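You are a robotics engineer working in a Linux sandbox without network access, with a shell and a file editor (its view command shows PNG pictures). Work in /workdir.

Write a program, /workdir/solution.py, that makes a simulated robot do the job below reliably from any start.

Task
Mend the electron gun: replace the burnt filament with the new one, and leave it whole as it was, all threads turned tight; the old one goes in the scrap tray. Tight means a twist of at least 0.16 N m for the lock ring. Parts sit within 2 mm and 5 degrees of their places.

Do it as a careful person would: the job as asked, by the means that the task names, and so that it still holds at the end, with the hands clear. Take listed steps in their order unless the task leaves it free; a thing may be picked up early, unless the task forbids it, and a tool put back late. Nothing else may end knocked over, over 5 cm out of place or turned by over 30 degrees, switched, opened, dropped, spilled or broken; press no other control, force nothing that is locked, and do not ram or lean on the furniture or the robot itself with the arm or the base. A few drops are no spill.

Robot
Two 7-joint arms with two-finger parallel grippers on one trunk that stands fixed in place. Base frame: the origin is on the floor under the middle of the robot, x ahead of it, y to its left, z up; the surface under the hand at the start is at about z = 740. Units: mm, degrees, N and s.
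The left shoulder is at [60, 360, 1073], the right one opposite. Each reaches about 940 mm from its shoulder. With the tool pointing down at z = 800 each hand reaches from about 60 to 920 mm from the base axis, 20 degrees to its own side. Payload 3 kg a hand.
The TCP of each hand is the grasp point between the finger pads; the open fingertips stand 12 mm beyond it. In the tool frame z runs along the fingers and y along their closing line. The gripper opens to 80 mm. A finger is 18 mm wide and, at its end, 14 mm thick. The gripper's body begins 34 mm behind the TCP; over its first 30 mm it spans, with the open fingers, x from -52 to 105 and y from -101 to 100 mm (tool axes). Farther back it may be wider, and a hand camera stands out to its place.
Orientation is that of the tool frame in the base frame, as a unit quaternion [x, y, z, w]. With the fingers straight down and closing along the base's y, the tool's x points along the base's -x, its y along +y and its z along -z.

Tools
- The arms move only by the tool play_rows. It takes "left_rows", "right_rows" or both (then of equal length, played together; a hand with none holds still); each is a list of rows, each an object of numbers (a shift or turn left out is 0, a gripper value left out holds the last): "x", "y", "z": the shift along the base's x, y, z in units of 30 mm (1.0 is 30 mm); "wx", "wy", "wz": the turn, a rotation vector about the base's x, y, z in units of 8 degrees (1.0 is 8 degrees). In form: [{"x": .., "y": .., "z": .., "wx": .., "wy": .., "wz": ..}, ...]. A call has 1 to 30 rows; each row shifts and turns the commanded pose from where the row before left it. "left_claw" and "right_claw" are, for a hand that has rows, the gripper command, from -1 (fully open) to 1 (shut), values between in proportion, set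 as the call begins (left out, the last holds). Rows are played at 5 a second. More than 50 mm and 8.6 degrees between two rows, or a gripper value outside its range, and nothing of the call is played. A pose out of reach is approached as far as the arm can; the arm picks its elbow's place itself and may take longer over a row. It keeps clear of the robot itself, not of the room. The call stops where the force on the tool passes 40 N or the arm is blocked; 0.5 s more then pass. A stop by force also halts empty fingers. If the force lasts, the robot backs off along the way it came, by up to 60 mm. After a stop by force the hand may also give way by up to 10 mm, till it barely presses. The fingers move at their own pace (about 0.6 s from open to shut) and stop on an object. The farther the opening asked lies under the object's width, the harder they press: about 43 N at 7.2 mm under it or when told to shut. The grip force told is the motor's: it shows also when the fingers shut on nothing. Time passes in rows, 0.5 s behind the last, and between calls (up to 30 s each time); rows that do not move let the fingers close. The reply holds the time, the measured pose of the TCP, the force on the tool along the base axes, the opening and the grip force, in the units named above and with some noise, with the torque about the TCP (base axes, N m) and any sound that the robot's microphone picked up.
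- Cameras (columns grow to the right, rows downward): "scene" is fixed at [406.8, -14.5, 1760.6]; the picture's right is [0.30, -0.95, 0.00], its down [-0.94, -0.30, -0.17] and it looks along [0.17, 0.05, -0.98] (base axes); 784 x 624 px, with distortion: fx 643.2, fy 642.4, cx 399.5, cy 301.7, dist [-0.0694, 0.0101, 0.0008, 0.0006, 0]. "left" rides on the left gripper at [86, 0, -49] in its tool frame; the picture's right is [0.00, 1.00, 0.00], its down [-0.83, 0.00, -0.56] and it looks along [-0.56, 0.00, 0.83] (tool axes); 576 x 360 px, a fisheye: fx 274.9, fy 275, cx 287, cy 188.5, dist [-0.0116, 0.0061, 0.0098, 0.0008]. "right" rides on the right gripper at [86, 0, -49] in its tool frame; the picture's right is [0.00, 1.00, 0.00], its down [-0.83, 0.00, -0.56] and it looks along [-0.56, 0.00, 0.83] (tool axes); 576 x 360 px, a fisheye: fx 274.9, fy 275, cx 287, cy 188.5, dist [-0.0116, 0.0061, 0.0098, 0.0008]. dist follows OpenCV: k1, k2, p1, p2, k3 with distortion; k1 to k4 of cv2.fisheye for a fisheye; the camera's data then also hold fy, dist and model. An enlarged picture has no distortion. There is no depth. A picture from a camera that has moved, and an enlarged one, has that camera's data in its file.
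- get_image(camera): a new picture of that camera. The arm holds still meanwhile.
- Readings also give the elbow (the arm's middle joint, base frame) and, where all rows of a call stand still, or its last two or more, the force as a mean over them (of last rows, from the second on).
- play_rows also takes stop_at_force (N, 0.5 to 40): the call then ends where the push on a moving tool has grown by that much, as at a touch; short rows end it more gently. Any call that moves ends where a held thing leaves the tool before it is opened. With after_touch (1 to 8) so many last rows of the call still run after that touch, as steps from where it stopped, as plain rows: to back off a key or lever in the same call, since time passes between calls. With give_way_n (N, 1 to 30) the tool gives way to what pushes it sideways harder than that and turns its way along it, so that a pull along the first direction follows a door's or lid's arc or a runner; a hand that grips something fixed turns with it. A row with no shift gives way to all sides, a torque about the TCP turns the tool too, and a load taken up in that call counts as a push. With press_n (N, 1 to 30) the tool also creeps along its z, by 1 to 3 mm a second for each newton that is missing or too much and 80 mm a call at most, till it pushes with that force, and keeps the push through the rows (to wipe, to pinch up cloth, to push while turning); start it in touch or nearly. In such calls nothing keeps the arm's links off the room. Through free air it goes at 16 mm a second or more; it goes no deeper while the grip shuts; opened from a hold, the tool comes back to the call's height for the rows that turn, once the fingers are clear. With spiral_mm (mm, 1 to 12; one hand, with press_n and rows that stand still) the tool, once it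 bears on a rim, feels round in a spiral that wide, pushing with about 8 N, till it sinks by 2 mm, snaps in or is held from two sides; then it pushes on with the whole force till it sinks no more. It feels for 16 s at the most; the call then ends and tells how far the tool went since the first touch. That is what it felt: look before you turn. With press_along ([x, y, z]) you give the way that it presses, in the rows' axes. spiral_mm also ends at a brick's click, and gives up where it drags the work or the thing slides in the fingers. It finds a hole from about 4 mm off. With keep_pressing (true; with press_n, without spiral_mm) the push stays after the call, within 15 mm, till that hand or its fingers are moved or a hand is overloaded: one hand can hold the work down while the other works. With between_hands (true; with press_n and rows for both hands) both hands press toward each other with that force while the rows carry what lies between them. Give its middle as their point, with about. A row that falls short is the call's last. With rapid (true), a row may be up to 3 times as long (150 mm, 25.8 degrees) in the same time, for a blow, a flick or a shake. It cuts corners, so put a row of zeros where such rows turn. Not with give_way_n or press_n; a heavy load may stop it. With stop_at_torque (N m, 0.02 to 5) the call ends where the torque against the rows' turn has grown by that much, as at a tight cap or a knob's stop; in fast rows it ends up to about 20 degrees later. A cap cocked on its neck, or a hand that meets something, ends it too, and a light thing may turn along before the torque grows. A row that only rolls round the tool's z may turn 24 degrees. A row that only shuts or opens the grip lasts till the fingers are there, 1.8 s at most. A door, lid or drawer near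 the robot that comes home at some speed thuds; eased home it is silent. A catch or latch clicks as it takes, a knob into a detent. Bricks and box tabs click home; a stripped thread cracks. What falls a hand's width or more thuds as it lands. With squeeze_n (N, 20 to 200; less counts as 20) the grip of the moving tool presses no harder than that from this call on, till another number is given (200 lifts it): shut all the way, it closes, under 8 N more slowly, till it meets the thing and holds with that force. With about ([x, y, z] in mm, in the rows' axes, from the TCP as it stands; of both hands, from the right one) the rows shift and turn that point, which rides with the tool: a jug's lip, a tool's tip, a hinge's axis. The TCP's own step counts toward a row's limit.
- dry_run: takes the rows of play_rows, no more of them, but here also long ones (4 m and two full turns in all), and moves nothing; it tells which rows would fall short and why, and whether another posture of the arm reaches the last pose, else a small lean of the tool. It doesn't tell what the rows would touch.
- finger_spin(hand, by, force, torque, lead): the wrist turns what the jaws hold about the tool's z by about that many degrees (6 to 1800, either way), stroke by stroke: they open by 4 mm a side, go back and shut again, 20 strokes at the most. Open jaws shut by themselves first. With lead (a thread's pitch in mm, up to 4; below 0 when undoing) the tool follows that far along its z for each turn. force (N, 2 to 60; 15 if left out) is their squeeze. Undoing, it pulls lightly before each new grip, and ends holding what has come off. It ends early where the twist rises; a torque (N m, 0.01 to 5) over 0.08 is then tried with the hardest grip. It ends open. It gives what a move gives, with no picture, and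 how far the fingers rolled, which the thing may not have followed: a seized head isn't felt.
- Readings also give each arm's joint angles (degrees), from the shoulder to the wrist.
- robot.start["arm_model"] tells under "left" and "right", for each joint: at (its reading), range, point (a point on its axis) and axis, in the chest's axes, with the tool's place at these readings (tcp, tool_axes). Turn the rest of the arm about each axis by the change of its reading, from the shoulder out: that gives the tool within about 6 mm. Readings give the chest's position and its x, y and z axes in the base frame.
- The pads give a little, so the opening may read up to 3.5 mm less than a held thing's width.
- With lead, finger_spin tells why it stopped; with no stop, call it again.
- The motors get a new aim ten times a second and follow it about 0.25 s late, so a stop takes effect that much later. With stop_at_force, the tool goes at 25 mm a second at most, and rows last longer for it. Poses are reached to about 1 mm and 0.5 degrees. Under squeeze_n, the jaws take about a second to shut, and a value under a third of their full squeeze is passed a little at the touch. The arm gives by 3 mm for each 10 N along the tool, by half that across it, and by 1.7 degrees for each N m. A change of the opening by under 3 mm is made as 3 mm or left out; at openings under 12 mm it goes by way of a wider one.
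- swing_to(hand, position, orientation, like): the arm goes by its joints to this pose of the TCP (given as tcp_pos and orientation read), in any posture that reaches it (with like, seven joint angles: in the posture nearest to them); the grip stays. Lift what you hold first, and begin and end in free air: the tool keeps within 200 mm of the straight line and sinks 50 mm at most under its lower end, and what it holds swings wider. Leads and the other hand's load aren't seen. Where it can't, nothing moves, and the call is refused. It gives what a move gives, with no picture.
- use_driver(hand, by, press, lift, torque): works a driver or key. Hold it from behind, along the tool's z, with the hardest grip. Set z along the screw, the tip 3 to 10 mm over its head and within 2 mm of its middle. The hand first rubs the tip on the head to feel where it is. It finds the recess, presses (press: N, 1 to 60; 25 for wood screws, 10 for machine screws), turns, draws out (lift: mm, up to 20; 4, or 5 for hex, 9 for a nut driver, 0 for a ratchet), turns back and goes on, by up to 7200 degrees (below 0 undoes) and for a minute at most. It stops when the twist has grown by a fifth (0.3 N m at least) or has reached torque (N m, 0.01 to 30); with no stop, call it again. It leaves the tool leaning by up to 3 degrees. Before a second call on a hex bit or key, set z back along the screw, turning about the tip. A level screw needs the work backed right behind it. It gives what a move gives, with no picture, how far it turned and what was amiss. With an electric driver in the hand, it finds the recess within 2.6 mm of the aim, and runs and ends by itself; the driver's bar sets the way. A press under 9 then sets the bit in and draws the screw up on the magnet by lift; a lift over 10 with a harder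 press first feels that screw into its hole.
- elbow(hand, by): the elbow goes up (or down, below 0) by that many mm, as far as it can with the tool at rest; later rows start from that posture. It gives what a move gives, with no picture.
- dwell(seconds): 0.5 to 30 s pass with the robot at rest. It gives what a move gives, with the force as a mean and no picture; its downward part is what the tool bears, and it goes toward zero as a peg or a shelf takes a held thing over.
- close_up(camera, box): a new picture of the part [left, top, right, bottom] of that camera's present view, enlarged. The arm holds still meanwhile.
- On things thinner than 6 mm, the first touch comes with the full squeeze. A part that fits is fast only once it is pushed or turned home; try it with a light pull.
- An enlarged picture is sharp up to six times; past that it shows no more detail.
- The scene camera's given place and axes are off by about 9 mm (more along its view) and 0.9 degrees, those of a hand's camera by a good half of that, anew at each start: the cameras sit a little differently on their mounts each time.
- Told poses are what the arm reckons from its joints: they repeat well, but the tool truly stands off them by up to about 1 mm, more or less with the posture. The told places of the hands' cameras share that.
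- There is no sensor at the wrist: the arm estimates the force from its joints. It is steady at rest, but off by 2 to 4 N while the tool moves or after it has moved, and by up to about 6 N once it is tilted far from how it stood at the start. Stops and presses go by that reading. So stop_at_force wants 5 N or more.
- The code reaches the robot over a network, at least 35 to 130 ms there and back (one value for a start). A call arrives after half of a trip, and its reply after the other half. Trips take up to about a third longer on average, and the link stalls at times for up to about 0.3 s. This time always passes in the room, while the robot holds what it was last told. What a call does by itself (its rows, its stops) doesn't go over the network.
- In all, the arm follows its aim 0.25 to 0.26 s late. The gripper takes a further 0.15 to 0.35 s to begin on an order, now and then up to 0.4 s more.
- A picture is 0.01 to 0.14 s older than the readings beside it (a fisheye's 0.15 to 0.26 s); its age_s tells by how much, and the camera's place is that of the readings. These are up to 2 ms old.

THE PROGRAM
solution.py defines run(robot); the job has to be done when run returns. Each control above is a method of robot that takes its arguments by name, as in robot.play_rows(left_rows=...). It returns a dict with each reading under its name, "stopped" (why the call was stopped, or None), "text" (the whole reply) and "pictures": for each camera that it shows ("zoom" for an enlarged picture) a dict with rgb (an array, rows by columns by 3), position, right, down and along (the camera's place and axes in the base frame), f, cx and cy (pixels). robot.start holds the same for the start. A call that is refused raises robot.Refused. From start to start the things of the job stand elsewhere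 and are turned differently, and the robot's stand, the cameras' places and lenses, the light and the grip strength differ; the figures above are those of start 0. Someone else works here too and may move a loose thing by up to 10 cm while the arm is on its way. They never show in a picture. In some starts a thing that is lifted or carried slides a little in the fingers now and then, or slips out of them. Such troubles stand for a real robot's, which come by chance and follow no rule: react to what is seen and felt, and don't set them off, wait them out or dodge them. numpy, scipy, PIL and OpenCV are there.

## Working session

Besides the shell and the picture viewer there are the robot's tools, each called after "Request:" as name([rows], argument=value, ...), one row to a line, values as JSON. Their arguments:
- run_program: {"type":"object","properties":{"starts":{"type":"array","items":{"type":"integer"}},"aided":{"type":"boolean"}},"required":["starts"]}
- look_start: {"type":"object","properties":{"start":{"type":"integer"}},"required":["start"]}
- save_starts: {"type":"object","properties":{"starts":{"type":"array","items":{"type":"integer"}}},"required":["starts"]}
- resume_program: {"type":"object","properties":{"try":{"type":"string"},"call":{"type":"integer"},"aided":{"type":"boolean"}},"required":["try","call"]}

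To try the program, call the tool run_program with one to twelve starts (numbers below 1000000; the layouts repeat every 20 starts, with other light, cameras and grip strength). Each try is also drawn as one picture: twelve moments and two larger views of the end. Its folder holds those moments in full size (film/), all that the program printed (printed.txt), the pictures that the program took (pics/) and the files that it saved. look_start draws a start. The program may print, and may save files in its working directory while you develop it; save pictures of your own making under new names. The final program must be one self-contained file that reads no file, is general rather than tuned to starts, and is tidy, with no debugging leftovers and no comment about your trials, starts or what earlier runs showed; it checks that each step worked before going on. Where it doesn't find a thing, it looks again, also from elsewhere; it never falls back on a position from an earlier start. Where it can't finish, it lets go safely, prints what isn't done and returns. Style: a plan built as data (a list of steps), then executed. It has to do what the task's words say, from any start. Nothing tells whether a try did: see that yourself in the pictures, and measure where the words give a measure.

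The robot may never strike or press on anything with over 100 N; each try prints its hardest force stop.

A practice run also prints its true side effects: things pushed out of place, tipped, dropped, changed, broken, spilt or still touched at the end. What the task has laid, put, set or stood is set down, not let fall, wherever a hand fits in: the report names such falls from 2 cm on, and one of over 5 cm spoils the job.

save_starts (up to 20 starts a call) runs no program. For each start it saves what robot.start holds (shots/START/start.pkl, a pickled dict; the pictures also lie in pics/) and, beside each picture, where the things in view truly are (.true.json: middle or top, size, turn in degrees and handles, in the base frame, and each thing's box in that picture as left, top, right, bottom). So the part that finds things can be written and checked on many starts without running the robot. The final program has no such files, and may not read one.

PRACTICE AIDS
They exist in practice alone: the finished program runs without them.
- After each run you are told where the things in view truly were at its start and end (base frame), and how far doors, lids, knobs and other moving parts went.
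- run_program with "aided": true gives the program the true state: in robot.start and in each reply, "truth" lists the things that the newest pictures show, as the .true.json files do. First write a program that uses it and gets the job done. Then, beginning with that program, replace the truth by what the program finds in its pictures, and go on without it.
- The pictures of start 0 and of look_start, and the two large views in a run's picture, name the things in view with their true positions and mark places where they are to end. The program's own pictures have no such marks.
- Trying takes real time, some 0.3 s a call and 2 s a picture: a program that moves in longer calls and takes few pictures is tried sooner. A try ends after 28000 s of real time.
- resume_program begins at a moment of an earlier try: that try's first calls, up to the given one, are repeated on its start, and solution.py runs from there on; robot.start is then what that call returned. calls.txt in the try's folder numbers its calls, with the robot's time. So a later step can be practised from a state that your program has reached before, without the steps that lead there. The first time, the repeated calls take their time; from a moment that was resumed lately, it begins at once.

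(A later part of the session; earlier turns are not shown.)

```bash
cd /workdir && wc -l src/*.py && cat build.sh && cat src/a_geom.py src/b_shape.py
```

```text
   97 src/a_geom.py
  125 src/b_shape.py
  300 src/c_fit.py
   64 src/d_parts.py
  165 src/e_table.py
  204 src/f_arm.py
  500 src/g_job.py
   43 src/h_plan.py
 1498 total
#!/bin/bash
# build.sh -> core.py ; build.sh dev [extra.py] -> solution.py with hooks ; build.sh final -> solution.py
cd /workdir; cat src/[a-z]_*.py > core.py
[ "$1" = dev ] && cat core.py hooks.py $2 > solution.py
[ "$1" = final ] && cp core.py solution.py
python -c "import core"
"""Mends the electron gun: strips it, exchanges the filament and builds it up again.

Units are mm, degrees, N and s. Whatever is gripped is first found in pictures of the hand cameras,
by laying its drawing over the edges seen; the cameras are calibrated on their own finger pads.
"""
from dataclasses import dataclass, field

import cv2
import numpy as np
from scipy import ndimage
from scipy.spatial.transform import Rotation

X, Y, Z = np.eye(3)
HANDS = ("right", "left")


class Trouble(Exception):
    """An attempt went wrong, and another one may do better."""


# ---------------------------------------------------------------- geometry

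def unit(v):
    return v / (np.linalg.norm(v, axis=-1, keepdims=True) + 1e-12)


def turn(axis, degrees):
    return Rotation.from_rotvec(np.radians(degrees) * np.asarray(axis, float)).as_matrix()


def rotvec(R):
    return Rotation.from_matrix(R).as_rotvec(degrees=True)


def angle(a, b):
    return np.degrees(np.arctan2(np.linalg.norm(np.cross(a, b)), np.dot(a, b)))


def swing(a, b):
    """The least rotation that takes direction a to direction b."""
    axis = np.cross(a, b)
    if np.linalg.norm(axis) < 1e-9:
        axis = np.cross(a, X if abs(a[0]) < 0.9 else Y)
    return turn(unit(axis), angle(a, b))


def heading(v):
    return np.degrees(np.arctan2(v[1], v[0]))


def wrap(degrees, period=360.0):
    return (degrees + period / 2) % period - period / 2


def downward(yaw, lean=0.0):
    """Tool axes with the fingers down; a lean above 0 lowers the camera's side."""
    return turn(Z, yaw) @ turn(Y, 180 - lean)


def apart(a, b):
    """The distance between two places as seen from above."""
    return np.linalg.norm(a[..., :2] - b[..., :2], axis=-1)


def level(p, z):
    return np.array([p[0], p[1], z], float)


@dataclass
class Pose:
    p: np.ndarray
    R: np.ndarray = field(default_factory=lambda: np.eye(3))

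    def __matmul__(self, other):
        return Pose(self.p + self.R @ other.p, self.R @ other.R)

    def __call__(self, points):
        return np.asarray(points) @ self.R.T + self.p

    def inverse(self):
        return Pose(-self.R.T @ self.p, self.R.T)

    def turn_to(self, other):
        return np.degrees(np.arccos(np.clip((np.sum(self.R * other.R) - 1) / 2, -1, 1)))

    def shifted(self, by):
        return Pose(self.p + by, self.R)

    @property
    def axis(self):
        return self.R[:, 2]

    @property
    def tilt(self):
        return angle(self.axis, Z)


# ---------------------------------------------------------------- drawings

class Turned:
    """A turned part. Its outline is a counterclockwise list of (radius, height) corners; rods are
    (x, radius, from height, to height) and bores (x, radius, height), both along its axis."""

    CELL = 0.1

    def __init__(self, outline, rods=(), bores=()):
        self.outline = np.array(outline, float)
        self.rods = [(X * x, Turned([(0, low), (r, low), (r, high), (0, high)])) for x, r, low, high in rods]
        self.bores = bores
        self.radius, self.top = self.outline.max(0)
        self.bottom = self.outline[:, 1].min()
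        self.middle = np.array([0, 0, (self.top + self.bottom) / 2])
        self.size = np.hypot(self.radius, (self.top - self.bottom) / 2)
        corners = np.round((self.outline - [0, self.bottom]) / self.CELL).astype(np.int32) + 5
        solid = cv2.fillPoly(np.zeros(corners.max(0)[::-1] + 6, np.uint8), [corners], 1)
        solid[:, :5] = solid[:, 5:6]
        self.solid = cv2.erode(solid, np.ones((3, 3), np.uint8)) > 0
        rim = ring_points(24)
        self.body = np.concatenate([rim * r + Z * z for r, z in self.outline])
        self.hull = np.concatenate([self.body] + [rim[::6] * r + [x, 0, z] for x, r, *ends in rods for z in ends])

    def inside(self, points):
        r = np.hypot(points[..., 0], points[..., 1]) / self.CELL + 5.5
        z = (points[..., 2] - self.bottom) / self.CELL + 5.5
        rows, columns = self.solid.shape
        return self.solid[np.clip(z, 0, rows - 1).astype(int), np.minimum(r, columns - 1).astype(int)]

    def hides(self, points, eye):
        steps = np.r_[0.3:2:0.3, 2:2 * self.size:1.0]
        return self.inside(points[:, None] + unit(eye - points)[:, None] * steps[:, None]).any(1)

    def body_edges(self, eye, pitch):
        """Points, tangents and weights of the corners and limbs that face an eye."""
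        found = []
        sides = unit(np.roll(self.outline, -1, 0) - self.outline)
        normals = np.c_[sides[:, 1], -sides[:, 0]]
        for i, (r, z) in enumerate(self.outline):
            if r > 0:
                out = ring_points(max(8, int(2 * np.pi * r / pitch)))
                points = out * r + Z * z
                sight = unit(eye - points)
                flat = np.c_[(sight * out).sum(1), sight[:, 2]]
                before, after = flat @ normals[i - 1], flat @ normals[i]
                outline = before * after < 0
                weight = np.where(outline, 1.0, 0.5)
                seen = np.maximum(before, after) > 0
                found.append((points[seen], np.cross(Z, out)[seen], weight[seen]))
            r2, z2 = self.outline[(i + 1) % len(self.outline)]
            if z2 - z > 2 and r > 0 and r2 == r:
                found += limbs(r, z, z2, eye, pitch)
        return found

    def detail_edges(self, eye, pitch):
        """The same for the rods and bores, which show how the part is turned."""
        found = []
        for place, rod in self.rods:
            found += [(points + place, *rest) for points, *rest in rod.body_edges(eye - place, pitch / 2)]
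        for x, r, z in self.bores:
            out = ring_points(max(8, int(4 * np.pi * r / pitch)))
            found.append((out * r + [x, 0, z], np.cross(Z, out), np.ones(len(out))))
        return found

    def edges(self, eye, pitch, body=True, details=False):
        found = (self.body_edges(eye, pitch) if body else []) + (self.detail_edges(eye, pitch) if details else [])
        if not found:
            return np.zeros((0, 3)), np.zeros((0, 3)), np.zeros(0)
        points, tangents, weights = map(np.concatenate, zip(*found))
        seen = ~self.hides(points, eye)
        return points[seen], tangents[seen], weights[seen]


def ring_points(count):
    a = (np.arange(count) + 0.5) * 2 * np.pi / count
    return np.c_[np.cos(a), np.sin(a), 0 * a]


def line_points(a, b, pitch):
    a, b = np.array(a, float), np.array(b, float)
    count = max(2, int(np.linalg.norm(b - a) / pitch))
    points = a + np.outer((np.arange(count) + 0.5) / count, b - a)
    return points, np.tile(unit(b - a), (count, 1)), np.ones(count)


def limbs(radius, low, high, eye, pitch):
    """The two lines along which an upright cylinder ends, as an eye sees it."""
    toward = level(eye, 0)
    distance = np.linalg.norm(toward)
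    if distance < 1.5 * radius:
        return []
    spread = np.degrees(np.arccos(radius / distance))
    feet = [turn(Z, side * spread) @ toward * radius / distance for side in (-1, 1)]
    return [line_points(foot + Z * low, foot + Z * high, pitch) for foot in feet]


class Pads:
    """The finger pads at some opening, in the tool's frame."""

    FRONT, BACK, TOP, THICK = 8.4, -8.4, -5.0, 9.4
    TIP = (6.0, 12.0)
    SEAT = Pose(np.array([0.75, 0, -0.45]), turn(Y, -0.5))
    middle = np.zeros(3)

    def __init__(self, opening):
        self.half = opening / 2

    def edges(self, eye, pitch, **_):
        lines = []
        for side in (-1, 1):
            inner, outer = side * self.half, side * (self.half + self.THICK)
            for x, z in (self.TIP, (self.FRONT, self.TOP), (self.BACK, self.TOP)):
                lines.append(line_points([x, inner + side, z], [x, inner + 7 * side, z], pitch))
            lines.append(line_points([self.FRONT, outer, self.TOP + 1], [self.FRONT, outer, self.TOP + 13], pitch))
        return tuple(map(np.concatenate, zip(*lines)))

    def hides(self, points, eye):
        trace = points[:, None] + unit(eye - points)[:, None] * np.arange(0, 40, 0.8)[:, None]
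        x, y, z = np.abs(trace[..., 0]), np.abs(trace[..., 1]) - self.half, trace[..., 2]
        pad = (y > -0.4) & (y < 15) & (z < self.TIP[1] + 0.5) & (z > self.TOP - 0.5)
        shank = (y > 7) & (y < 35) & (z < self.TOP)
        return ((x < self.FRONT + 0.6) & (pad | shank)).any(1)
```

```bash
cd /workdir && cat src/c_fit.py src/d_parts.py
```

```text
# ---------------------------------------------------------------- pictures

class View:
    """A hand camera's picture. Screens are (shape, pose) pairs that may hide things, the pads first."""

    def __init__(self, picture, camera, screens=()):
        self.picture, self.camera, self.screens = picture, camera, list(screens)
        self.rgb = np.ascontiguousarray(picture["rgb"])
        self.focal = np.array([picture["f"], picture.get("fy", picture["f"])])
        self.centre = np.array([picture["cx"], picture["cy"]])
        self.fisheye = picture.get("model") == "fisheye"
        self.cache = {}

    @property
    def tool(self):
        return self.screens[0][1]

    def within(self, frame):
        """The same picture with everything given in another frame."""
        into = frame.inverse()
        view = View(self.picture, into @ self.camera, [(shape, into @ pose) for shape, pose in self.screens])
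        view.cache = self.cache
        return view

    def bend(self, a):
        k = self.picture["dist"]
        return a * (1 + a**2 * (k[0] + a**2 * (k[1] + a**2 * (k[2] + a**2 * k[3]))))

    def pixels(self, points):
        local = (points - self.camera.p) @ self.camera.R
        flat, depth = local[..., :2], local[..., 2:]
        if self.fisheye:
            r = np.linalg.norm(flat, axis=-1, keepdims=True) + 1e-9
            return flat / r * self.bend(np.arctan2(r, depth)) * self.focal + self.centre
        return flat / np.maximum(depth, 1.0) * self.focal + self.centre

    def rays(self, pixels):
        flat = (np.asarray(pixels, float) - self.centre) / self.focal
        r = np.linalg.norm(flat, axis=-1, keepdims=True) + 1e-9
        if self.fisheye:
            table = np.linspace(0, 1.5, 600)
            a = np.interp(r, self.bend(table), table)
        else:
            a = np.arctan(r)
        return np.concatenate([flat / r * np.sin(a), np.cos(a)], -1) @ self.camera.R.T

    def on_level(self, pixels, z):
        """Where the rays of some pixels meet a level plane."""
        rays = self.rays(pixels)
        return self.camera.p + rays * (z - self.camera.p[2]) / np.minimum(rays[..., 2:], -1e-3)

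    def framed(self, pixels, margin=3):
        return ((pixels >= margin) & (pixels < np.array(self.rgb.shape[1::-1]) - 1 - margin)).all(-1)

    def scale(self, point):
        """Pixels per mm at a point."""
        side = unit(np.cross(point - self.camera.p, self.camera.R[:, 1]))
        return np.linalg.norm(self.pixels(point + side) - self.pixels(point))

    def screened(self, points):
        hidden = np.zeros(len(points), bool)
        for shape, pose in self.screens:
            into = pose.inverse()
            hidden |= shape.hides(into(points), into(self.camera.p))
        return hidden

    def covered(self, shape, pose, margin=0):
        """The pixels that a shape covers, and so many more around them."""
        outline = cv2.convexHull(self.pixels(pose(shape.hull)).astype(np.int32))
        inside = cv2.fillConvexPoly(np.zeros(self.rgb.shape[:2], np.uint8), outline, 1)
        return cv2.dilate(inside, np.ones((2 * margin + 1,) * 2, np.uint8)) > 0

    def shade(self, shape, pose):
        """How bright a shape is, as a share of the bright parts of the picture."""
        return np.median(self.rgb[self.covered(shape, pose)]) / np.percentile(self.rgb, 90)

    def slopes(self):
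        """The colour's slopes along columns and rows, in units of the picture's grain."""
        if "slopes" not in self.cache:
            smooth = cv2.GaussianBlur(np.sqrt(self.rgb.astype(np.float32) + 10), (0, 0), 1.2)
            dx, dy = cv2.Sobel(smooth, -1, 1, 0), cv2.Sobel(smooth, -1, 0, 1)
            grain = max(np.percentile(np.sqrt((dx**2 + dy**2).sum(2)), 30), 0.05)
            self.cache["slopes"] = dx / grain, dy / grain
        return self.cache["slopes"]

    def across(self, pixels, normals, reach):
        """Offsets along the normals, and how clearly an edge runs across each normal there (0 to 1)."""
        offsets = np.arange(-reach - 1, reach + 2)
        grid = (pixels[:, None] + normals[:, None] * offsets[:, None]).astype(np.float32)
        dx, dy = (cv2.remap(slope, grid, None, cv2.INTER_LINEAR) for slope in self.slopes())
        nx, ny = normals[:, 0, None, None], normals[:, 1, None, None]
        slope = np.linalg.norm(dx * nx + dy * ny, axis=2)
        skew = np.linalg.norm(dx * ny - dy * nx, axis=2)
        left, here, right = slope[:, :-2], slope[:, 1:-1], slope[:, 2:]
        peak = (here >= left) & (here > right)
        finer = np.where(peak, 0.5 * (right - left) / np.maximum(2 * here - left - right, 1e-6), 0)
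        return offsets[1:-1] + finer, peak * clarity(here - 2 * skew[:, 1:-1])


def clarity(slope):
    slope = np.maximum(slope - 1.5, 0)
    return slope / (slope + 4)


@dataclass
class Trace:
    """The visible edge points of a shape in one view."""
    points: np.ndarray
    pixels: np.ndarray
    normals: np.ndarray
    weights: np.ndarray


def trace(shape, pose, view, pitch=0.7, **which):
    points, tangents, weights = shape.edges(pose.inverse()(view.camera.p), pitch, **which)
    points, tangents = pose(points), tangents @ pose.R.T
    pixels = view.pixels(points)
    along = view.pixels(points + 0.01 * tangents) - pixels
    length = np.linalg.norm(along, axis=1) / (0.01 * view.scale(pose(shape.middle)))
    seen = view.framed(pixels) & ~view.screened(points)
    normals = unit(along)[:, ::-1] * [1, -1]
    return Trace(points[seen], pixels[seen], normals[seen], (weights * pitch * np.minimum(length, 1))[seen])


def motion_rates(view, edge, pivot):
    """Pixels along each normal per mm of shift and per degree of turn about a pivot."""
    by_shift = np.stack([((view.pixels(edge.points + 0.01 * e) - edge.pixels) * edge.normals).sum(1)
                         for e in (X, Y, Z)], 1) / 0.01
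    return np.c_[by_shift, np.radians(np.cross(edge.points - pivot, by_shift))]


def nudged(pose, step, pivot):
    R = turn(step[3:], 1)
    return Pose(pivot + step[:3] + R @ (pose.p - pivot), R @ pose.R)


def refine(shape, pose, views, doubt, widths=(0.6, 0.4, 0.25, 0.15, 0.12), **which):
    """Pulls a shape onto the edges near it. doubt is how far it may be off (3 mm, 3 degrees)."""
    total, stiffness = np.zeros(6), np.diag(1 / np.square(doubt))
    for width in widths:
        pivot = pose(shape.middle)
        terms = []
        for view in views:
            edge = trace(shape, pose, view, **which)
            if len(edge.points):
                scale = view.scale(pivot)
                sigma = max(width, 0.7 / scale)
                offsets, clear = view.across(edge.pixels, edge.normals, int(4 * sigma * scale) + 1)
                terms.append((motion_rates(view, edge, pivot) / scale, offsets / scale, clear, edge.weights, sigma))
        step = np.zeros(6)
        for _ in range(6):
            normal, right = stiffness.copy(), -stiffness @ total
            for rates, offsets, clear, weights, sigma in terms:
                near = clear**2 * np.exp(-0.5 * ((offsets - (rates @ step)[:, None]) / sigma) ** 2)
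                share = near / (near.sum(1, keepdims=True) + 0.05) * (weights / 0.3**2)[:, None]
                normal += rates.T @ (rates * share.sum(1)[:, None])
                right += rates.T @ (share * offsets).sum(1)
            step = np.linalg.solve(normal, right)
        pose, total = nudged(pose, step, pivot), total + step
    return pose


def support(shape, pose, views, width=0.15, **which):
    """The length of a shape's edges that the pictures show, and the length that they should."""
    shown = due = 0.0
    for view in views:
        edge = trace(shape, pose, view, **which)
        if len(edge.points):
            sigma = max(width * view.scale(pose(shape.middle)), 0.8)
            offsets, clear = view.across(edge.pixels, edge.normals, int(3 * sigma) + 1)
            shown += edge.weights @ (clear * np.exp(-0.5 * (offsets / sigma) ** 2)).max(1)
            due += edge.weights.sum()
    return shown, due


def edge_maps(view, cell):
    """For eight directions, how clearly an edge runs across it, in cells of so many pixels."""
    if cell not in view.cache:
        dx, dy = view.slopes()
        xx, xy, yy = (dx * dx).sum(2), (dx * dy).sum(2), (dy * dy).sum(2)
        maps = []
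        for a in np.arange(8) * np.pi / 8:
            c, s = float(np.cos(a)), float(np.sin(a))
            along = np.maximum(xx * c * c + 2 * xy * c * s + yy * s * s, 0)
            clear = clarity(np.sqrt(along) - 2 * np.sqrt(np.maximum(xx + yy - along, 0)))
            clear = cv2.dilate(clear, np.ones((2 * cell + 1,) * 2, np.uint8))[::cell, ::cell]
            maps.append(cv2.GaussianBlur(clear, (0, 0), 0.8))
        view.cache[cell] = np.array(maps)
    return view.cache[cell]


def grid(x, y, z, step):
    """Shifts up to x, y and z either way."""
    ticks = [np.arange(-int(r / step), int(r / step) + 1) * step for r in (x, y, z)]
    return np.stack(np.meshgrid(*ticks), -1).reshape(-1, 3)


def sweep(shape, poses, views, shifts, cell_mm=0.45):
    """Each pose at its best shift, the best pose first."""
    centre = np.mean([pose(shape.middle) for pose in poses], 0)
    tables = []
    for view in views:
        cell = max(1, round(cell_mm * view.scale(centre)))
        moves = np.round((view.pixels(centre + shifts) - view.pixels(centre)) / cell).astype(int)
        reach = np.abs(moves).max()
        maps = np.pad(edge_maps(view, cell), ((0, 0), (reach, reach + 1), (reach, reach + 1)))
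        windows = np.lib.stride_tricks.sliding_window_view(maps, (2 * reach + 1,) * 2, axis=(1, 2))
        tables.append((view, cell, moves + reach, windows))
    found = []
    for pose in poses:
        score = np.zeros(len(shifts))
        for view, cell, moves, windows in tables:
            edge = trace(shape, pose, view, pitch=1.5)
            u, v = np.round(edge.pixels / cell).astype(int).T
            direction = np.round(np.arctan2(edge.normals[:, 1], edge.normals[:, 0]) * 8 / np.pi).astype(int) % 8
            sums = np.tensordot(edge.weights.astype(np.float32), windows[direction, v, u], 1)
            score += sums[moves[:, 1], moves[:, 0]] - 0.35 * edge.weights.sum()
        found.append((score.max(), pose.shifted(shifts[score.argmax()])))
    return [pose for _, pose in sorted(found, key=lambda item: -item[0])]


@dataclass
class Fit:
    pose: Pose
    shown: float
    due: float

    @property
    def share(self):
        return self.shown / (self.due + 5)

    @property
    def merit(self):
        return self.shown - 0.25 * self.due


def best_of(shape, poses, views, **which):
    return max((Fit(pose, *support(shape, pose, views, **which)) for pose in poses), key=lambda fit: fit.merit)


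def best_fit(shape, poses, views, doubt):
    """The best of some rough poses, after each was refined."""
    return best_of(shape, [refine(shape, pose, views, doubt) for pose in poses], views)


def fit_spin(shape, pose, views):
    """Turns a pose about its own axis until its rods or bores lie on the pictures' edges."""
    own = [view.within(pose) for view in views]
    which = dict(body=False, details=True)
    starts = [Pose(np.zeros(3), turn(Z, spin)) for spin in range(0, 180, 10)]
    fits = [refine(shape, start, own, [0.3, 0.3, 0.3, 0.01, 0.01, 15], (0.3, 0.25, 0.2), **which) for start in starts]
    fit = best_of(shape, fits, own, width=0.25, **which)
    return Fit(pose @ Pose(np.zeros(3), turn(Z, heading(fit.pose.R[:, 0]))), fit.shown, fit.due)


def fit_mount(picture, mount, opening):
    """The camera's true pose on the tool, from a picture of the pads and the pose that it should have."""
    pads, views = Pads(opening), [View(picture, mount)]
    sight = unit(-mount.p)
    plane = grid(24, 24, 0, 0.6) @ swing(Z, sight).T
    rough = sweep(pads, [Pose(sight * depth) for depth in np.arange(-36, 36.1, 1.5)], views, plane)
    fit = best_fit(pads, rough[:8], views, [3, 3, 3, 0.5, 0.5, 0.5])
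    return Fit(Pads.SEAT @ fit.pose.inverse() @ mount, fit.shown, fit.due)


def all_ways_up(spacing=14):
    """Rotations that point an axis in all directions, the upright one first."""
    return [turn(Z, azimuth) @ turn(Y, tilt)
            for tilt in np.linspace(0, 180, round(180 / spacing) + 1)
            for azimuth in np.linspace(0, 360, max(1, round(360 / spacing * np.sin(np.radians(tilt)))), False)]


def fit_near(shape, guess, views):
    """Fits a shape that lies about as guessed."""
    rough = sweep(shape, [guess.shifted(Z * z) for z in np.arange(-6, 6.1, 2)], views, grid(7, 7, 0, 0.5))
    return best_fit(shape, rough[:3], views, [3, 3, 3, 3, 3, 3])


def fit_held(shape, guess, view):
    """Fits a shape between the pads, where it may have slid and swung; all in the tool's frame."""
    poses = [nudged(guess, np.array([0, 0, z, 0, swung, 0]), guess(shape.middle))
             for z in np.arange(-6, 9.1, 3) for swung in np.arange(-30, 30.1, 6)]
    return best_fit(shape, sweep(shape, poses, [view], grid(9, 2, 0, 0.5))[:5], [view], [3, 1, 3, 1, 6, 1])


def fit_any_way(shape, ground, views, possible):
    """Fits a shape that lies any way up, on or a little over some point of the ground."""
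    hull = shape.hull - shape.middle
    poses = [Pose(ground + Z * (5 - (hull @ R[2]).min()) - R @ shape.middle, R) for R in all_ways_up()]
    rough = sweep(shape, poses, views, grid(15, 15, 10, 1.0), cell_mm=1.0)
    closer = [refine(shape, pose, views, [5, 5, 5, 15, 15, 15], (1.2, 0.9, 0.6), pitch=1.5) for pose in rough[:16]]
    fits = [best_fit(shape, [pose], views, [3, 3, 3, 8, 8, 8]) for pose in closer]
    fits = sorted((fit for fit in fits if possible(fit.pose)), key=lambda fit: -fit.merit)[:4]
    for fit in fits:
        # The told places of two views differ by more than an edge is wide, so each view judges alone.
        alone = [best_fit(shape, [fit.pose], [view], [0.5] * 6) for view in views]
        fit.shown, fit.due = sum(one.shown for one in alone), sum(one.due for one in alone)
    return max(fits, key=lambda fit: fit.merit, default=Fit(rough[0], 0, 0))


# ---------------------------------------------------------------- the parts

@dataclass(frozen=True)
class Colour:
    """Bounds on how much brighter, warmer and greener than the mat a thing looks, as log ratios."""
    bright: tuple
    warm: tuple
    green: tuple

    def matches(self, tints):
        low, high = np.array([self.bright, self.warm, self.green]).T
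        return ((tints > low) & (tints < high)).all(-1)


MAT = Colour((-0.9, 0.5), (-0.2, 0.12), (-0.08, 0.08))
RED = Colour((-2.0, 0.5), (0.7, 4.0), (-2.0, -0.2))
YELLOW = Colour((-1.6, 0.8), (0.55, 4.0), (0.12, 2.0))
BLUE = Colour((-1.5, 0.5), (-3.0, -0.25), (-1.0, -0.08))
PALE = Colour((-0.35, 1.0), (0.12, 0.6), (-0.12, 0.12))
GREY = Colour((-0.8, 1.0), (0.1, 0.6), (-0.12, 0.12))
DARK = Colour((-3.0, -0.6), (0.0, 1.0), (-0.2, 0.25))


@dataclass(frozen=True, eq=False)
class Part:
    name: str
    shape: Turned
    colour: Colour
    seat: float             # height of its foot over the socket when it is home
    entry: float            # from this height over its seat on, the gun guides it
    band: float             # height over its foot at which it is gripped
    width: float            # its diameter there
    depth: float            # how far beyond the TCP that band is held
    spare: float = 0.0      # how far the fingertips may pass its foot on the gun
    pitch: float = 0.0      # of its thread
    two_sided: bool = False

    @property
    def opening(self):
        return 2 * self.shape.radius + 14


GUN_HEIGHT = 84.0           # from the table to the socket
GUN = Turned([(0, -74), (50, -74), (50, -60.5), (21, -60.5), (21, 0), (0, 0)])
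SOCKET = Turned([(0, -1), (22, -1), (21.3, 0), (0, 0)], bores=[(-5.5, 2.6, 0), (5.5, 2.6, 0)])
FILAMENT = Turned([(0, 0), (13.5, 0), (14, 0.5), (14, 8.4), (13.4, 9), (10, 9), (10, 12), (9, 13), (0, 13)],
                  rods=[(-5.5, 1.2, -7, 0), (5.5, 1.2, -7, 0), (-3.4, 0.9, 13, 18.8), (3.4, 0.9, 13, 18.8)])

NEW_FILAMENT = Part("new filament", FILAMENT, PALE, seat=0, entry=6.5, band=4.5, width=28, depth=9)
BURNT_FILAMENT = Part("burnt filament", FILAMENT, DARK, seat=0, entry=6.5, band=4.5, width=28, depth=9)
SPACER = Part("spacer ring",
              Turned([(11.3, 0), (15.2, 0), (16, 0.8), (16, 8.2), (15.2, 9), (11.3, 9), (10.5, 8.2), (10.5, 0.8)]),
              YELLOW, seat=9, entry=2.5, band=4.5, width=32, depth=8.5, spare=7, two_sided=True)
CUP = Part("grid cup",
           Turned([(17, 0), (22, 0), (22, 2.8), (19, 2.8), (19, 25), (18.2, 26), (0.9, 31), (0.9, 29), (17, 24)]),
           GREY, seat=0, entry=7, band=14, width=38, depth=6)
RING = Part("lock ring",
            Turned([(23.6, 0), (26, 0), (27, 0.6), (27, 14.4), (26, 16), (19.75, 16), (19.75, 12.5), (23.6, 12.5)]),
            YELLOW, seat=-9, entry=7, band=8, width=54, depth=5.5, spare=10, pitch=1.5)
COVER = Part("dust cover",
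             Turned([(20, 0), (22.5, 0), (22.5, 27.5), (21, 29), (0, 29), (0, 26.5), (20, 26.5)]),
             RED, seat=7, entry=8, band=14, width=45, depth=4)
```

```bash
cd /workdir && cat src/e_table.py src/f_arm.py
```

```text
# ---------------------------------------------------------------- the table

TRAY_SIZE, TRAY_HEIGHT, TRAY_FLOOR = np.array([120.0, 90.0]), 26.0, 4.0
TALLEST = 270.0


def largest(mask):
    labels, count = ndimage.label(mask)
    return labels == 1 + np.argmax(np.bincount(labels.ravel(), minlength=2)[1:])


class Survey:
    """What some overviews show of the table, on a grid of cells."""

    CELL = 3.0
    CORNER = np.array([150.0, -600.0])
    PLACES = CORNER + CELL * np.moveaxis(np.indices((300, 440)), 0, -1)

    def __init__(self, views, z):
        self.views, self.z = views, z
        self.usable = [self.usable_pixels(view) for view in views]
        self.tints = [self.tints_of(view, usable) for view, usable in zip(views, self.usable)]

    @staticmethod
    def usable_pixels(view):
        """The pixels within the lens's circle that lie above the hand's own fingers."""
        rows, columns = np.indices(view.rgb.shape[:2])
        fingertips = view.pixels(view.tool([Pads.FRONT, 0, 18]))[1]
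        return (rows < fingertips) & (np.hypot(columns - view.centre[0], rows - view.centre[1]) < view.focal[0])

    @staticmethod
    def tints_of(view, usable):
        r, g, b = np.moveaxis(np.log(cv2.GaussianBlur(view.rgb.astype(np.float32), (0, 0), 1) + 8), -1, 0)
        tints = np.dstack([(r + g + b) / 3, r - b, g - (r + b) / 2])
        bluish = usable & (tints[..., 1] < np.percentile(tints[usable, 1], 50))
        tints -= np.median(tints[bluish], 0)
        mat = (usable & MAT.matches(tints)).astype(np.float32)
        weight = cv2.GaussianBlur(mat, (0, 0), 20)[..., None]
        return tints - cv2.GaussianBlur(tints * mat[..., None], (0, 0), 20) / (weight + 0.02)

    def coloured(self, colour):
        return [colour.matches(tints) for tints in self.tints]

    def changed(self, before, known):
        """The pixels that differ from an earlier survey's from the same places, but for some known things."""
        masks = []
        for view, now, then in zip(self.views, self.tints, before.tints):
            mask = ndimage.binary_opening(np.linalg.norm((now - then) * [1, 1.5, 3], axis=-1) > 0.3, np.ones((3, 3)))
            for shape, pose in known:
                mask &= ~view.covered(shape, pose, 5)
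            masks.append(mask)
        return masks

    def share(self, masks, height):
        """For each cell, the share of the views that have their mask set at some height over it."""
        points = np.dstack([self.PLACES, np.full(self.PLACES.shape[:2], self.z + height)])
        hits = seen = 0.0
        for view, usable, mask in zip(self.views, self.usable, masks):
            layers = np.dstack([usable & mask, usable]).astype(np.float32)
            found = cv2.remap(layers, view.pixels(points).astype(np.float32), None, cv2.INTER_LINEAR)
            hits, seen = hits + found[..., 0], seen + found[..., 1]
        return hits / np.maximum(seen, 1)

    def around(self, share, inner, outer):
        """For each cell, the mean of a share between two distances from it."""
        radii = np.hypot(*np.ogrid[-15:16, -15:16]) * self.CELL
        ring = ((radii >= inner) & (radii <= outer)).astype(np.float32)
        return cv2.filter2D(share.astype(np.float32), -1, ring / ring.sum())

    def spots(self, masks, radius, height, weight=1.0):
        """(score, place) of the round spots in some masks, the clearest first."""
        share = self.share(masks, height)
        score = weight * (self.around(share, 0, radius) - self.around(share, radius + 7, radius + 16))
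        found = []
        while score.max() > 0.12 and len(found) < 4:
            place = self.PLACES[np.unravel_index(score.argmax(), score.shape)]
            found.append((score.max(), level(place, self.z)))
            score[self.distance(place) < radius + 15] = 0
        return found

    def distance(self, place):
        return apart(self.PLACES, place)

    def gun(self):
        """The place of the gun, known by its red cover."""
        spots = self.spots(self.coloured(RED), COVER.shape.radius, GUN_HEIGHT + COVER.seat + COVER.shape.top)
        if not spots or spots[0][0] < 0.5:
            raise Trouble("the gun is not in sight")
        return spots[0][1]

    def tray(self):
        """The scrap tray's pose, with its x along the long side."""
        mask = ndimage.binary_fill_holes(largest(ndimage.binary_opening(self.share(self.coloured(YELLOW), 16) > 0.6)))
        if not 0.6 < mask.sum() * self.CELL**2 / TRAY_SIZE.prod() < 1.5:
            raise Trouble("the scrap tray is not in sight")
        centre, (length, breadth), yaw = cv2.minAreaRect(self.PLACES[mask].astype(np.float32))
        return Pose(level(centre, self.z), turn(Z, yaw + 90 * (length < breadth)))


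class Table:
    """The free mat, and how high the gun's stand and the other things on it rise."""

    def __init__(self, survey, gun):
        self.survey, self.z, self.tray = survey, survey.z, survey.tray()
        self.free = largest(ndimage.binary_opening(survey.share(survey.coloured(MAT), 0) > 0.2))
        from_gun = survey.distance(gun)
        outline = cv2.convexHull(cv2.findNonZero(self.free.astype(np.uint8)))
        self.top = cv2.fillConvexPoly(np.zeros(self.free.shape, np.uint8), outline, 1) > 0
        taken = ~self.free & (np.cumsum(self.top, 0) > 2) & (self.over_tray(Survey.PLACES) > 8)
        holder = taken & (survey.share(survey.coloured(BLUE), 10) > 0.3)
        other = ndimage.binary_opening(taken & ~holder & (from_gun > 98))
        labels, _ = ndimage.label(other)
        self.tall = other & (np.bincount(labels.ravel())[labels] * Survey.CELL**2 > 80**2)
        # The leaflet is the only tall thing, and it leans away from the robot.
        lean = 3 * Survey.CELL * ndimage.maximum_filter1d(np.cumsum(self.tall, 0), 21, axis=1)
        self.loose = other & ~self.tall
        # Nothing is known of what stands beside and behind the table.
        beyond = ndimage.binary_dilation(~self.top & (np.cumsum(self.top[::-1], 0)[::-1] == 0), iterations=4)
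        self.heights = np.select(
            [beyond, from_gun < 26, from_gun < 52, self.tall, holder, taken & (from_gun <= 98)],
            [TALLEST, GUN_HEIGHT, 24, np.minimum(lean, TALLEST), 14, 11])

    def over_tray(self, points):
        """How far points lie outside the tray's outline (below 0: inside it)."""
        return (np.abs((points[..., :2] - self.tray.p[:2]) @ self.tray.R[:2, :2]) - TRAY_SIZE / 2).max(-1)

    def explain(self, place, radius):
        """Strikes the loose thing at some place from the map, now that it is known for a part."""
        near = self.loose & (self.survey.distance(place) < radius)
        self.loose, self.free = self.loose & ~near, self.free | near

    def likely_places(self, part, known, before=None):
        """Where something has appeared since an earlier survey, and where a part's colour lies on the mat."""
        survey, radius = self.survey, part.shape.radius
        allowed = ndimage.binary_erosion(self.top, iterations=3) & ~ndimage.binary_erosion(self.tall, iterations=2)
        coloured = survey.coloured(part.colour)
        for view, mask in zip(survey.views, coloured):
            for shape, pose in known:
                mask &= ~view.covered(shape, pose, 2)
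        on_mat = np.minimum(2 * survey.around(self.free, radius + 7, radius + 16), 1) ** 2
        spots = survey.spots(coloured, radius, 13, allowed * on_mat * (self.over_tray(Survey.PLACES) > 10))
        if before:
            fresh = survey.spots(survey.changed(before, known), radius, 15, allowed)
            spots += [(score + 0.2, place) for score, place in fresh]
        places = []
        for _, place in sorted(spots, key=lambda spot: -spot[0]):
            if all(apart(place, other) > 15 for other in places):
                places.append(place)
        return places

    def room(self):
        """For each cell, how far the free mat reaches round it; tall things count as nearer."""
        free = np.pad(self.free & (self.over_tray(Survey.PLACES) > 3), 1)
        return np.minimum(Survey.CELL * ndimage.distance_transform_edt(free)[1:-1, 1:-1],
                          Survey.CELL * ndimage.distance_transform_edt(self.heights < 60) - 70)

    def ground(self, points):
        """The height of whatever lies under some points."""
        i, j = np.clip(np.round((points[..., :2] - Survey.CORNER) / Survey.CELL).astype(int),
                       0, np.array(self.free.shape) - 1).T
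        outside = self.over_tray(points)
        tray = np.select([outside < -7, outside < 3], [TRAY_FLOOR, TRAY_HEIGHT])
        return self.z + np.maximum(np.maximum(self.heights[i, j], 30 * self.loose[i, j]), tray)


# ---------------------------------------------------------------- the arms

HIGH = 1080.0               # the TCP's height for moves over everything
UPPER_ARM, FOREARM, FOREARM_KINK, WRIST_OFFSET, WRIST = 326.6, 392.8, 12.1, 88.0, 207.0
ROLL_MIDDLE, ROLL_RANGE = -45.0, 164.0


def finger_points(opening):
    return np.array([(x, side * (opening / 2 + y), z) for side in (-1, 1) for x in (-9, 0, 9)
                     for y, z in ((0, 12), (7, 12), (14, 12), (0, -5), (18, -5), (28, -18))])


BODY_POINTS = np.concatenate(
    [[(x, y, -34) for x in np.linspace(-52, 105, 9) for y in np.linspace(-101, 101, 11) if x < 55 or abs(y) < 65]]
    + [ring_points(12) * 70 - Z * z for z in (110, 170, 230)])


def told_camera(picture):
    axes = np.array([picture["right"], picture["down"], picture["along"]]).T
    return Pose(np.array(picture["position"], float), Rotation.from_matrix(axes).as_matrix())


def row_between(a, b):
    step = np.r_[(b.p - a.p) / 30, rotvec(b.R @ a.R.T) / 8]
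    return dict(zip(("x", "y", "z", "wx", "wy", "wz"), step.tolist()))


class Arm:
    """One arm with its camera. aim is the pose that it was last sent to."""

    def __init__(self, robot, hand, readings):
        self.robot, self.hand, self.readings = robot, hand, readings
        self.side = 1 if hand == "left" else -1
        self.shoulder = np.add(readings["chest position"], readings["arm_model"][hand]["point"][1])
        self.rest = Pose(np.array([380, 520 * self.side, HIGH]), downward(0))
        self.aim, self.easy_joints = self.tcp, self.joints
        self.lens = readings["pictures"][hand]
        self.told_mount = self.tcp.inverse() @ told_camera(self.lens)
        self.mount = None

    @property
    def tcp(self):
        return Pose(np.array(self.readings[self.hand + "_tcp_pos"], float),
                    Rotation.from_quat(self.readings[self.hand + "_orientation"]).as_matrix())

    @property
    def opening(self):
        return self.readings[self.hand + "_gripper_width"]

    @property
    def joints(self):
        return np.array(self.readings[self.hand + "_joint angles"], float)

    def call(self, control, **arguments):
        try:
            reply = getattr(self.robot, control)(**arguments)
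        except self.robot.Refused as refusal:
            raise Trouble(f"{control} was refused: {refusal}") from refusal
        self.readings.update(reply)
        return reply

    def bearing(self, pose):
        return heading(pose.p - WRIST * pose.axis - self.shoulder)

    def spare_reach(self, pose):
        """How much farther the arm could stretch at a pose."""
        span = pose.p - WRIST * pose.axis - self.shoulder
        along = span @ pose.axis
        return UPPER_ARM + FOREARM - np.hypot(along, np.linalg.norm(span - along * pose.axis) - WRIST_OFFSET)

    def pulled_in(self, pose):
        """A pose in free air, moved toward the shoulder until the arm can take it."""
        inward = unit(level(self.shoulder - pose.p, 0))
        poses = [pose.shifted(by * inward) for by in range(0, 300, 4)]
        return next((pose for pose in poses if self.spare_reach(pose) > 6), pose)

    def wrist_bend(self, pose):
        """About how far the wrist is bent down from the forearm at a pose; below 0 it is apt to flip."""
        span = pose.p - WRIST * pose.axis - self.shoulder
        out = unit(level(span, 0))
        span = span - WRIST_OFFSET * out
        length = np.linalg.norm(span)
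        corner = np.arccos(np.clip((length**2 + FOREARM**2 - UPPER_ARM**2) / (2 * length * FOREARM), -1, 1))
        dip = corner + np.radians(FOREARM_KINK) - np.arcsin(span[2] / length)
        return np.degrees(np.arcsin(-pose.axis @ (np.sin(dip) * out + np.cos(dip) * Z)))

    @property
    def contorted(self):
        return np.abs(self.joints[0:5:2]).max() > 110

    def reaches(self, place):
        return self.spare_reach(Pose(place + 15 * Z, downward(0))) > 15

    def spare_roll(self, pose):
        """About how far the last joint is from its limits at a pose."""
        roll = self.side * (heading(pose.R[:, 1]) - 90 - self.bearing(pose))
        return ROLL_RANGE - abs(wrap(roll - ROLL_MIDDLE))

    def leg(self, start, goal, step, turn_step=8.0):
        """Evenly spaced poses up to a goal, rolling the way round that the last joint allows."""
        lean = swing(start.axis, goal.axis)
        twist = rotvec((lean @ start.R).T @ goal.R)[2]
        roll = self.joints[6] - ROLL_MIDDLE - self.side * (twist + wrap(self.bearing(goal) - self.bearing(start)))
        twist += self.side * (roll - wrap(roll))
        turned = np.hypot(angle(start.axis, goal.axis), twist)
        count = max(1, int(np.ceil(max(np.linalg.norm(goal.p - start.p) / step, turned / turn_step))))
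        return [Pose(start.p + t * (goal.p - start.p), turn(rotvec(lean), t) @ start.R @ turn(Z, t * twist))
                for t in np.arange(1, count + 1) / count]

    def can_reach(self, goal):
        """Whether the arm can come down to a pose from above, and back up from it."""
        above = goal.shifted(Z * 45)
        upright = self.pulled_in(Pose(above.p + Z * 45, swing(goal.axis, -Z) @ goal.R))
        poses = [self.aim] + self.leg(self.aim, above, 150, 30) + [goal, above, upright]
        reply = self.robot.dry_run(**{self.hand + "_rows": list(map(row_between, poses, poses[1:]))})
        return "every row is in reach" in reply["text"]

    def play(self, poses, settle=False, opening=None, **options):
        """Moves through some poses. Tells whether a touch that was asked for ended the move."""
        if opening is not None:
            options[self.hand + "_claw"] = 1 - opening / 40
        poses = list(poses) + poses[-1:] * 2 * settle
        rows = list(map(row_between, [self.aim] + poses, poses))
        for first in range(0, len(rows), 30):
            stopped = self.call("play_rows", **{self.hand + "_rows": rows[first:first + 30]}, **options)["stopped"]
            if stopped:
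                self.aim = self.tcp
                if "as much as was asked" in stopped:
                    return True
                raise Trouble(stopped)
        goal, reached = poses[-1], self.tcp
        lag, twist = reached.p - goal.p, rotvec(reached.R @ goal.R.T)
        if np.linalg.norm(lag) > 6 or np.linalg.norm(twist) > 4:
            self.aim = reached
            raise Trouble(f"the {self.hand} hand fell short of its aim")
        self.aim = Pose(goal.p + 0.3 * lag, turn(twist, 0.3) @ goal.R)
        return False

    def move(self, goal, step=40.0, **options):
        return self.play(self.leg(self.aim, goal, step), **options)

    def rise(self, by, step=20.0, **options):
        return self.move(self.aim.shifted(Z * by), step, **options)

    def climb(self, z, step=45.0):
        """Rises to some height, and draws in as far as that takes."""
        if z > self.aim.p[2] + 2:
            self.play(map(self.pulled_in, self.leg(self.aim, Pose(level(self.aim.p, z), self.aim.R), step)))

    def withdraw(self):
        """Goes up and aside to its resting place, and into an easy posture."""
        try:
            if np.linalg.norm(self.aim.p - self.rest.p) > 10:
                self.climb(HIGH)
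                self.move(self.rest, 45)
        except Trouble:
            if self.aim.p[2] < HIGH - 60:
                raise
        if self.contorted or np.linalg.norm(self.aim.p - self.rest.p) > 10:
            self.call("swing_to", hand=self.hand, position=self.rest.p.tolist(), like=self.easy_joints.tolist(),
                      orientation=Rotation.from_matrix(self.rest.R).as_quat().tolist())
            self.aim = self.tcp

    def feel(self, goal, force=8.0):
        """Moves slowly, and slower yet at the end, until it is at a goal or touches something."""
        way = goal.p - self.aim.p
        near = goal.shifted(-unit(way) * min(8, np.linalg.norm(way)))
        return self.play(self.leg(self.aim, near, 4) + self.leg(near, goal, 1.2), stop_at_force=force)

    def grip(self, opening):
        self.play([self.aim], opening=opening, squeeze_n=40)

    def spin(self, **arguments):
        """Turns what lies between the fingers, and tells why that stopped."""
        stopped = self.call("finger_spin", hand=self.hand, **arguments)["stopped"]
        self.aim = self.tcp
        return stopped or ""

    def view(self, picture, screens=()):
        tool = told_camera(picture) @ self.told_mount.inverse()
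        return View(picture, tool @ (self.mount or self.told_mount), [(Pads(self.opening), tool), *screens])

    def overview(self):
        return self.view(self.call("get_image", camera=self.hand)["pictures"][self.hand])

    def close_up(self, point, radius, screens=()):
        whole = View(self.lens, self.tcp @ (self.mount or self.told_mount))
        size = np.array(whole.rgb.shape[1::-1])
        half = np.clip(radius * whole.scale(point), 48, size[1] / 2)
        centre = np.clip(whole.pixels(point), half, size - half)
        reply = self.call("close_up", camera=self.hand, box=np.r_[centre - half, centre + half].tolist())
        return self.view(reply["pictures"]["zoom"], screens)

    def calibrate(self):
        """Finds how the camera sits on the tool; what two openings of the fingers tell has to agree."""
        fits = []
        for opening in (44, 30):
            self.grip(opening)
            view = self.close_up(self.tcp.p, opening / 2 + 29)
            fits.append(fit_mount(view.picture, view.tool.inverse() @ view.camera, self.opening))
        if min(fit.share for fit in fits) < 0.5 or np.linalg.norm(fits[0].pose.p - fits[1].pose.p) > 2:
            raise Trouble(f"the {self.hand} camera does not show its finger pads clearly")
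        self.mount = fits[1].pose
```

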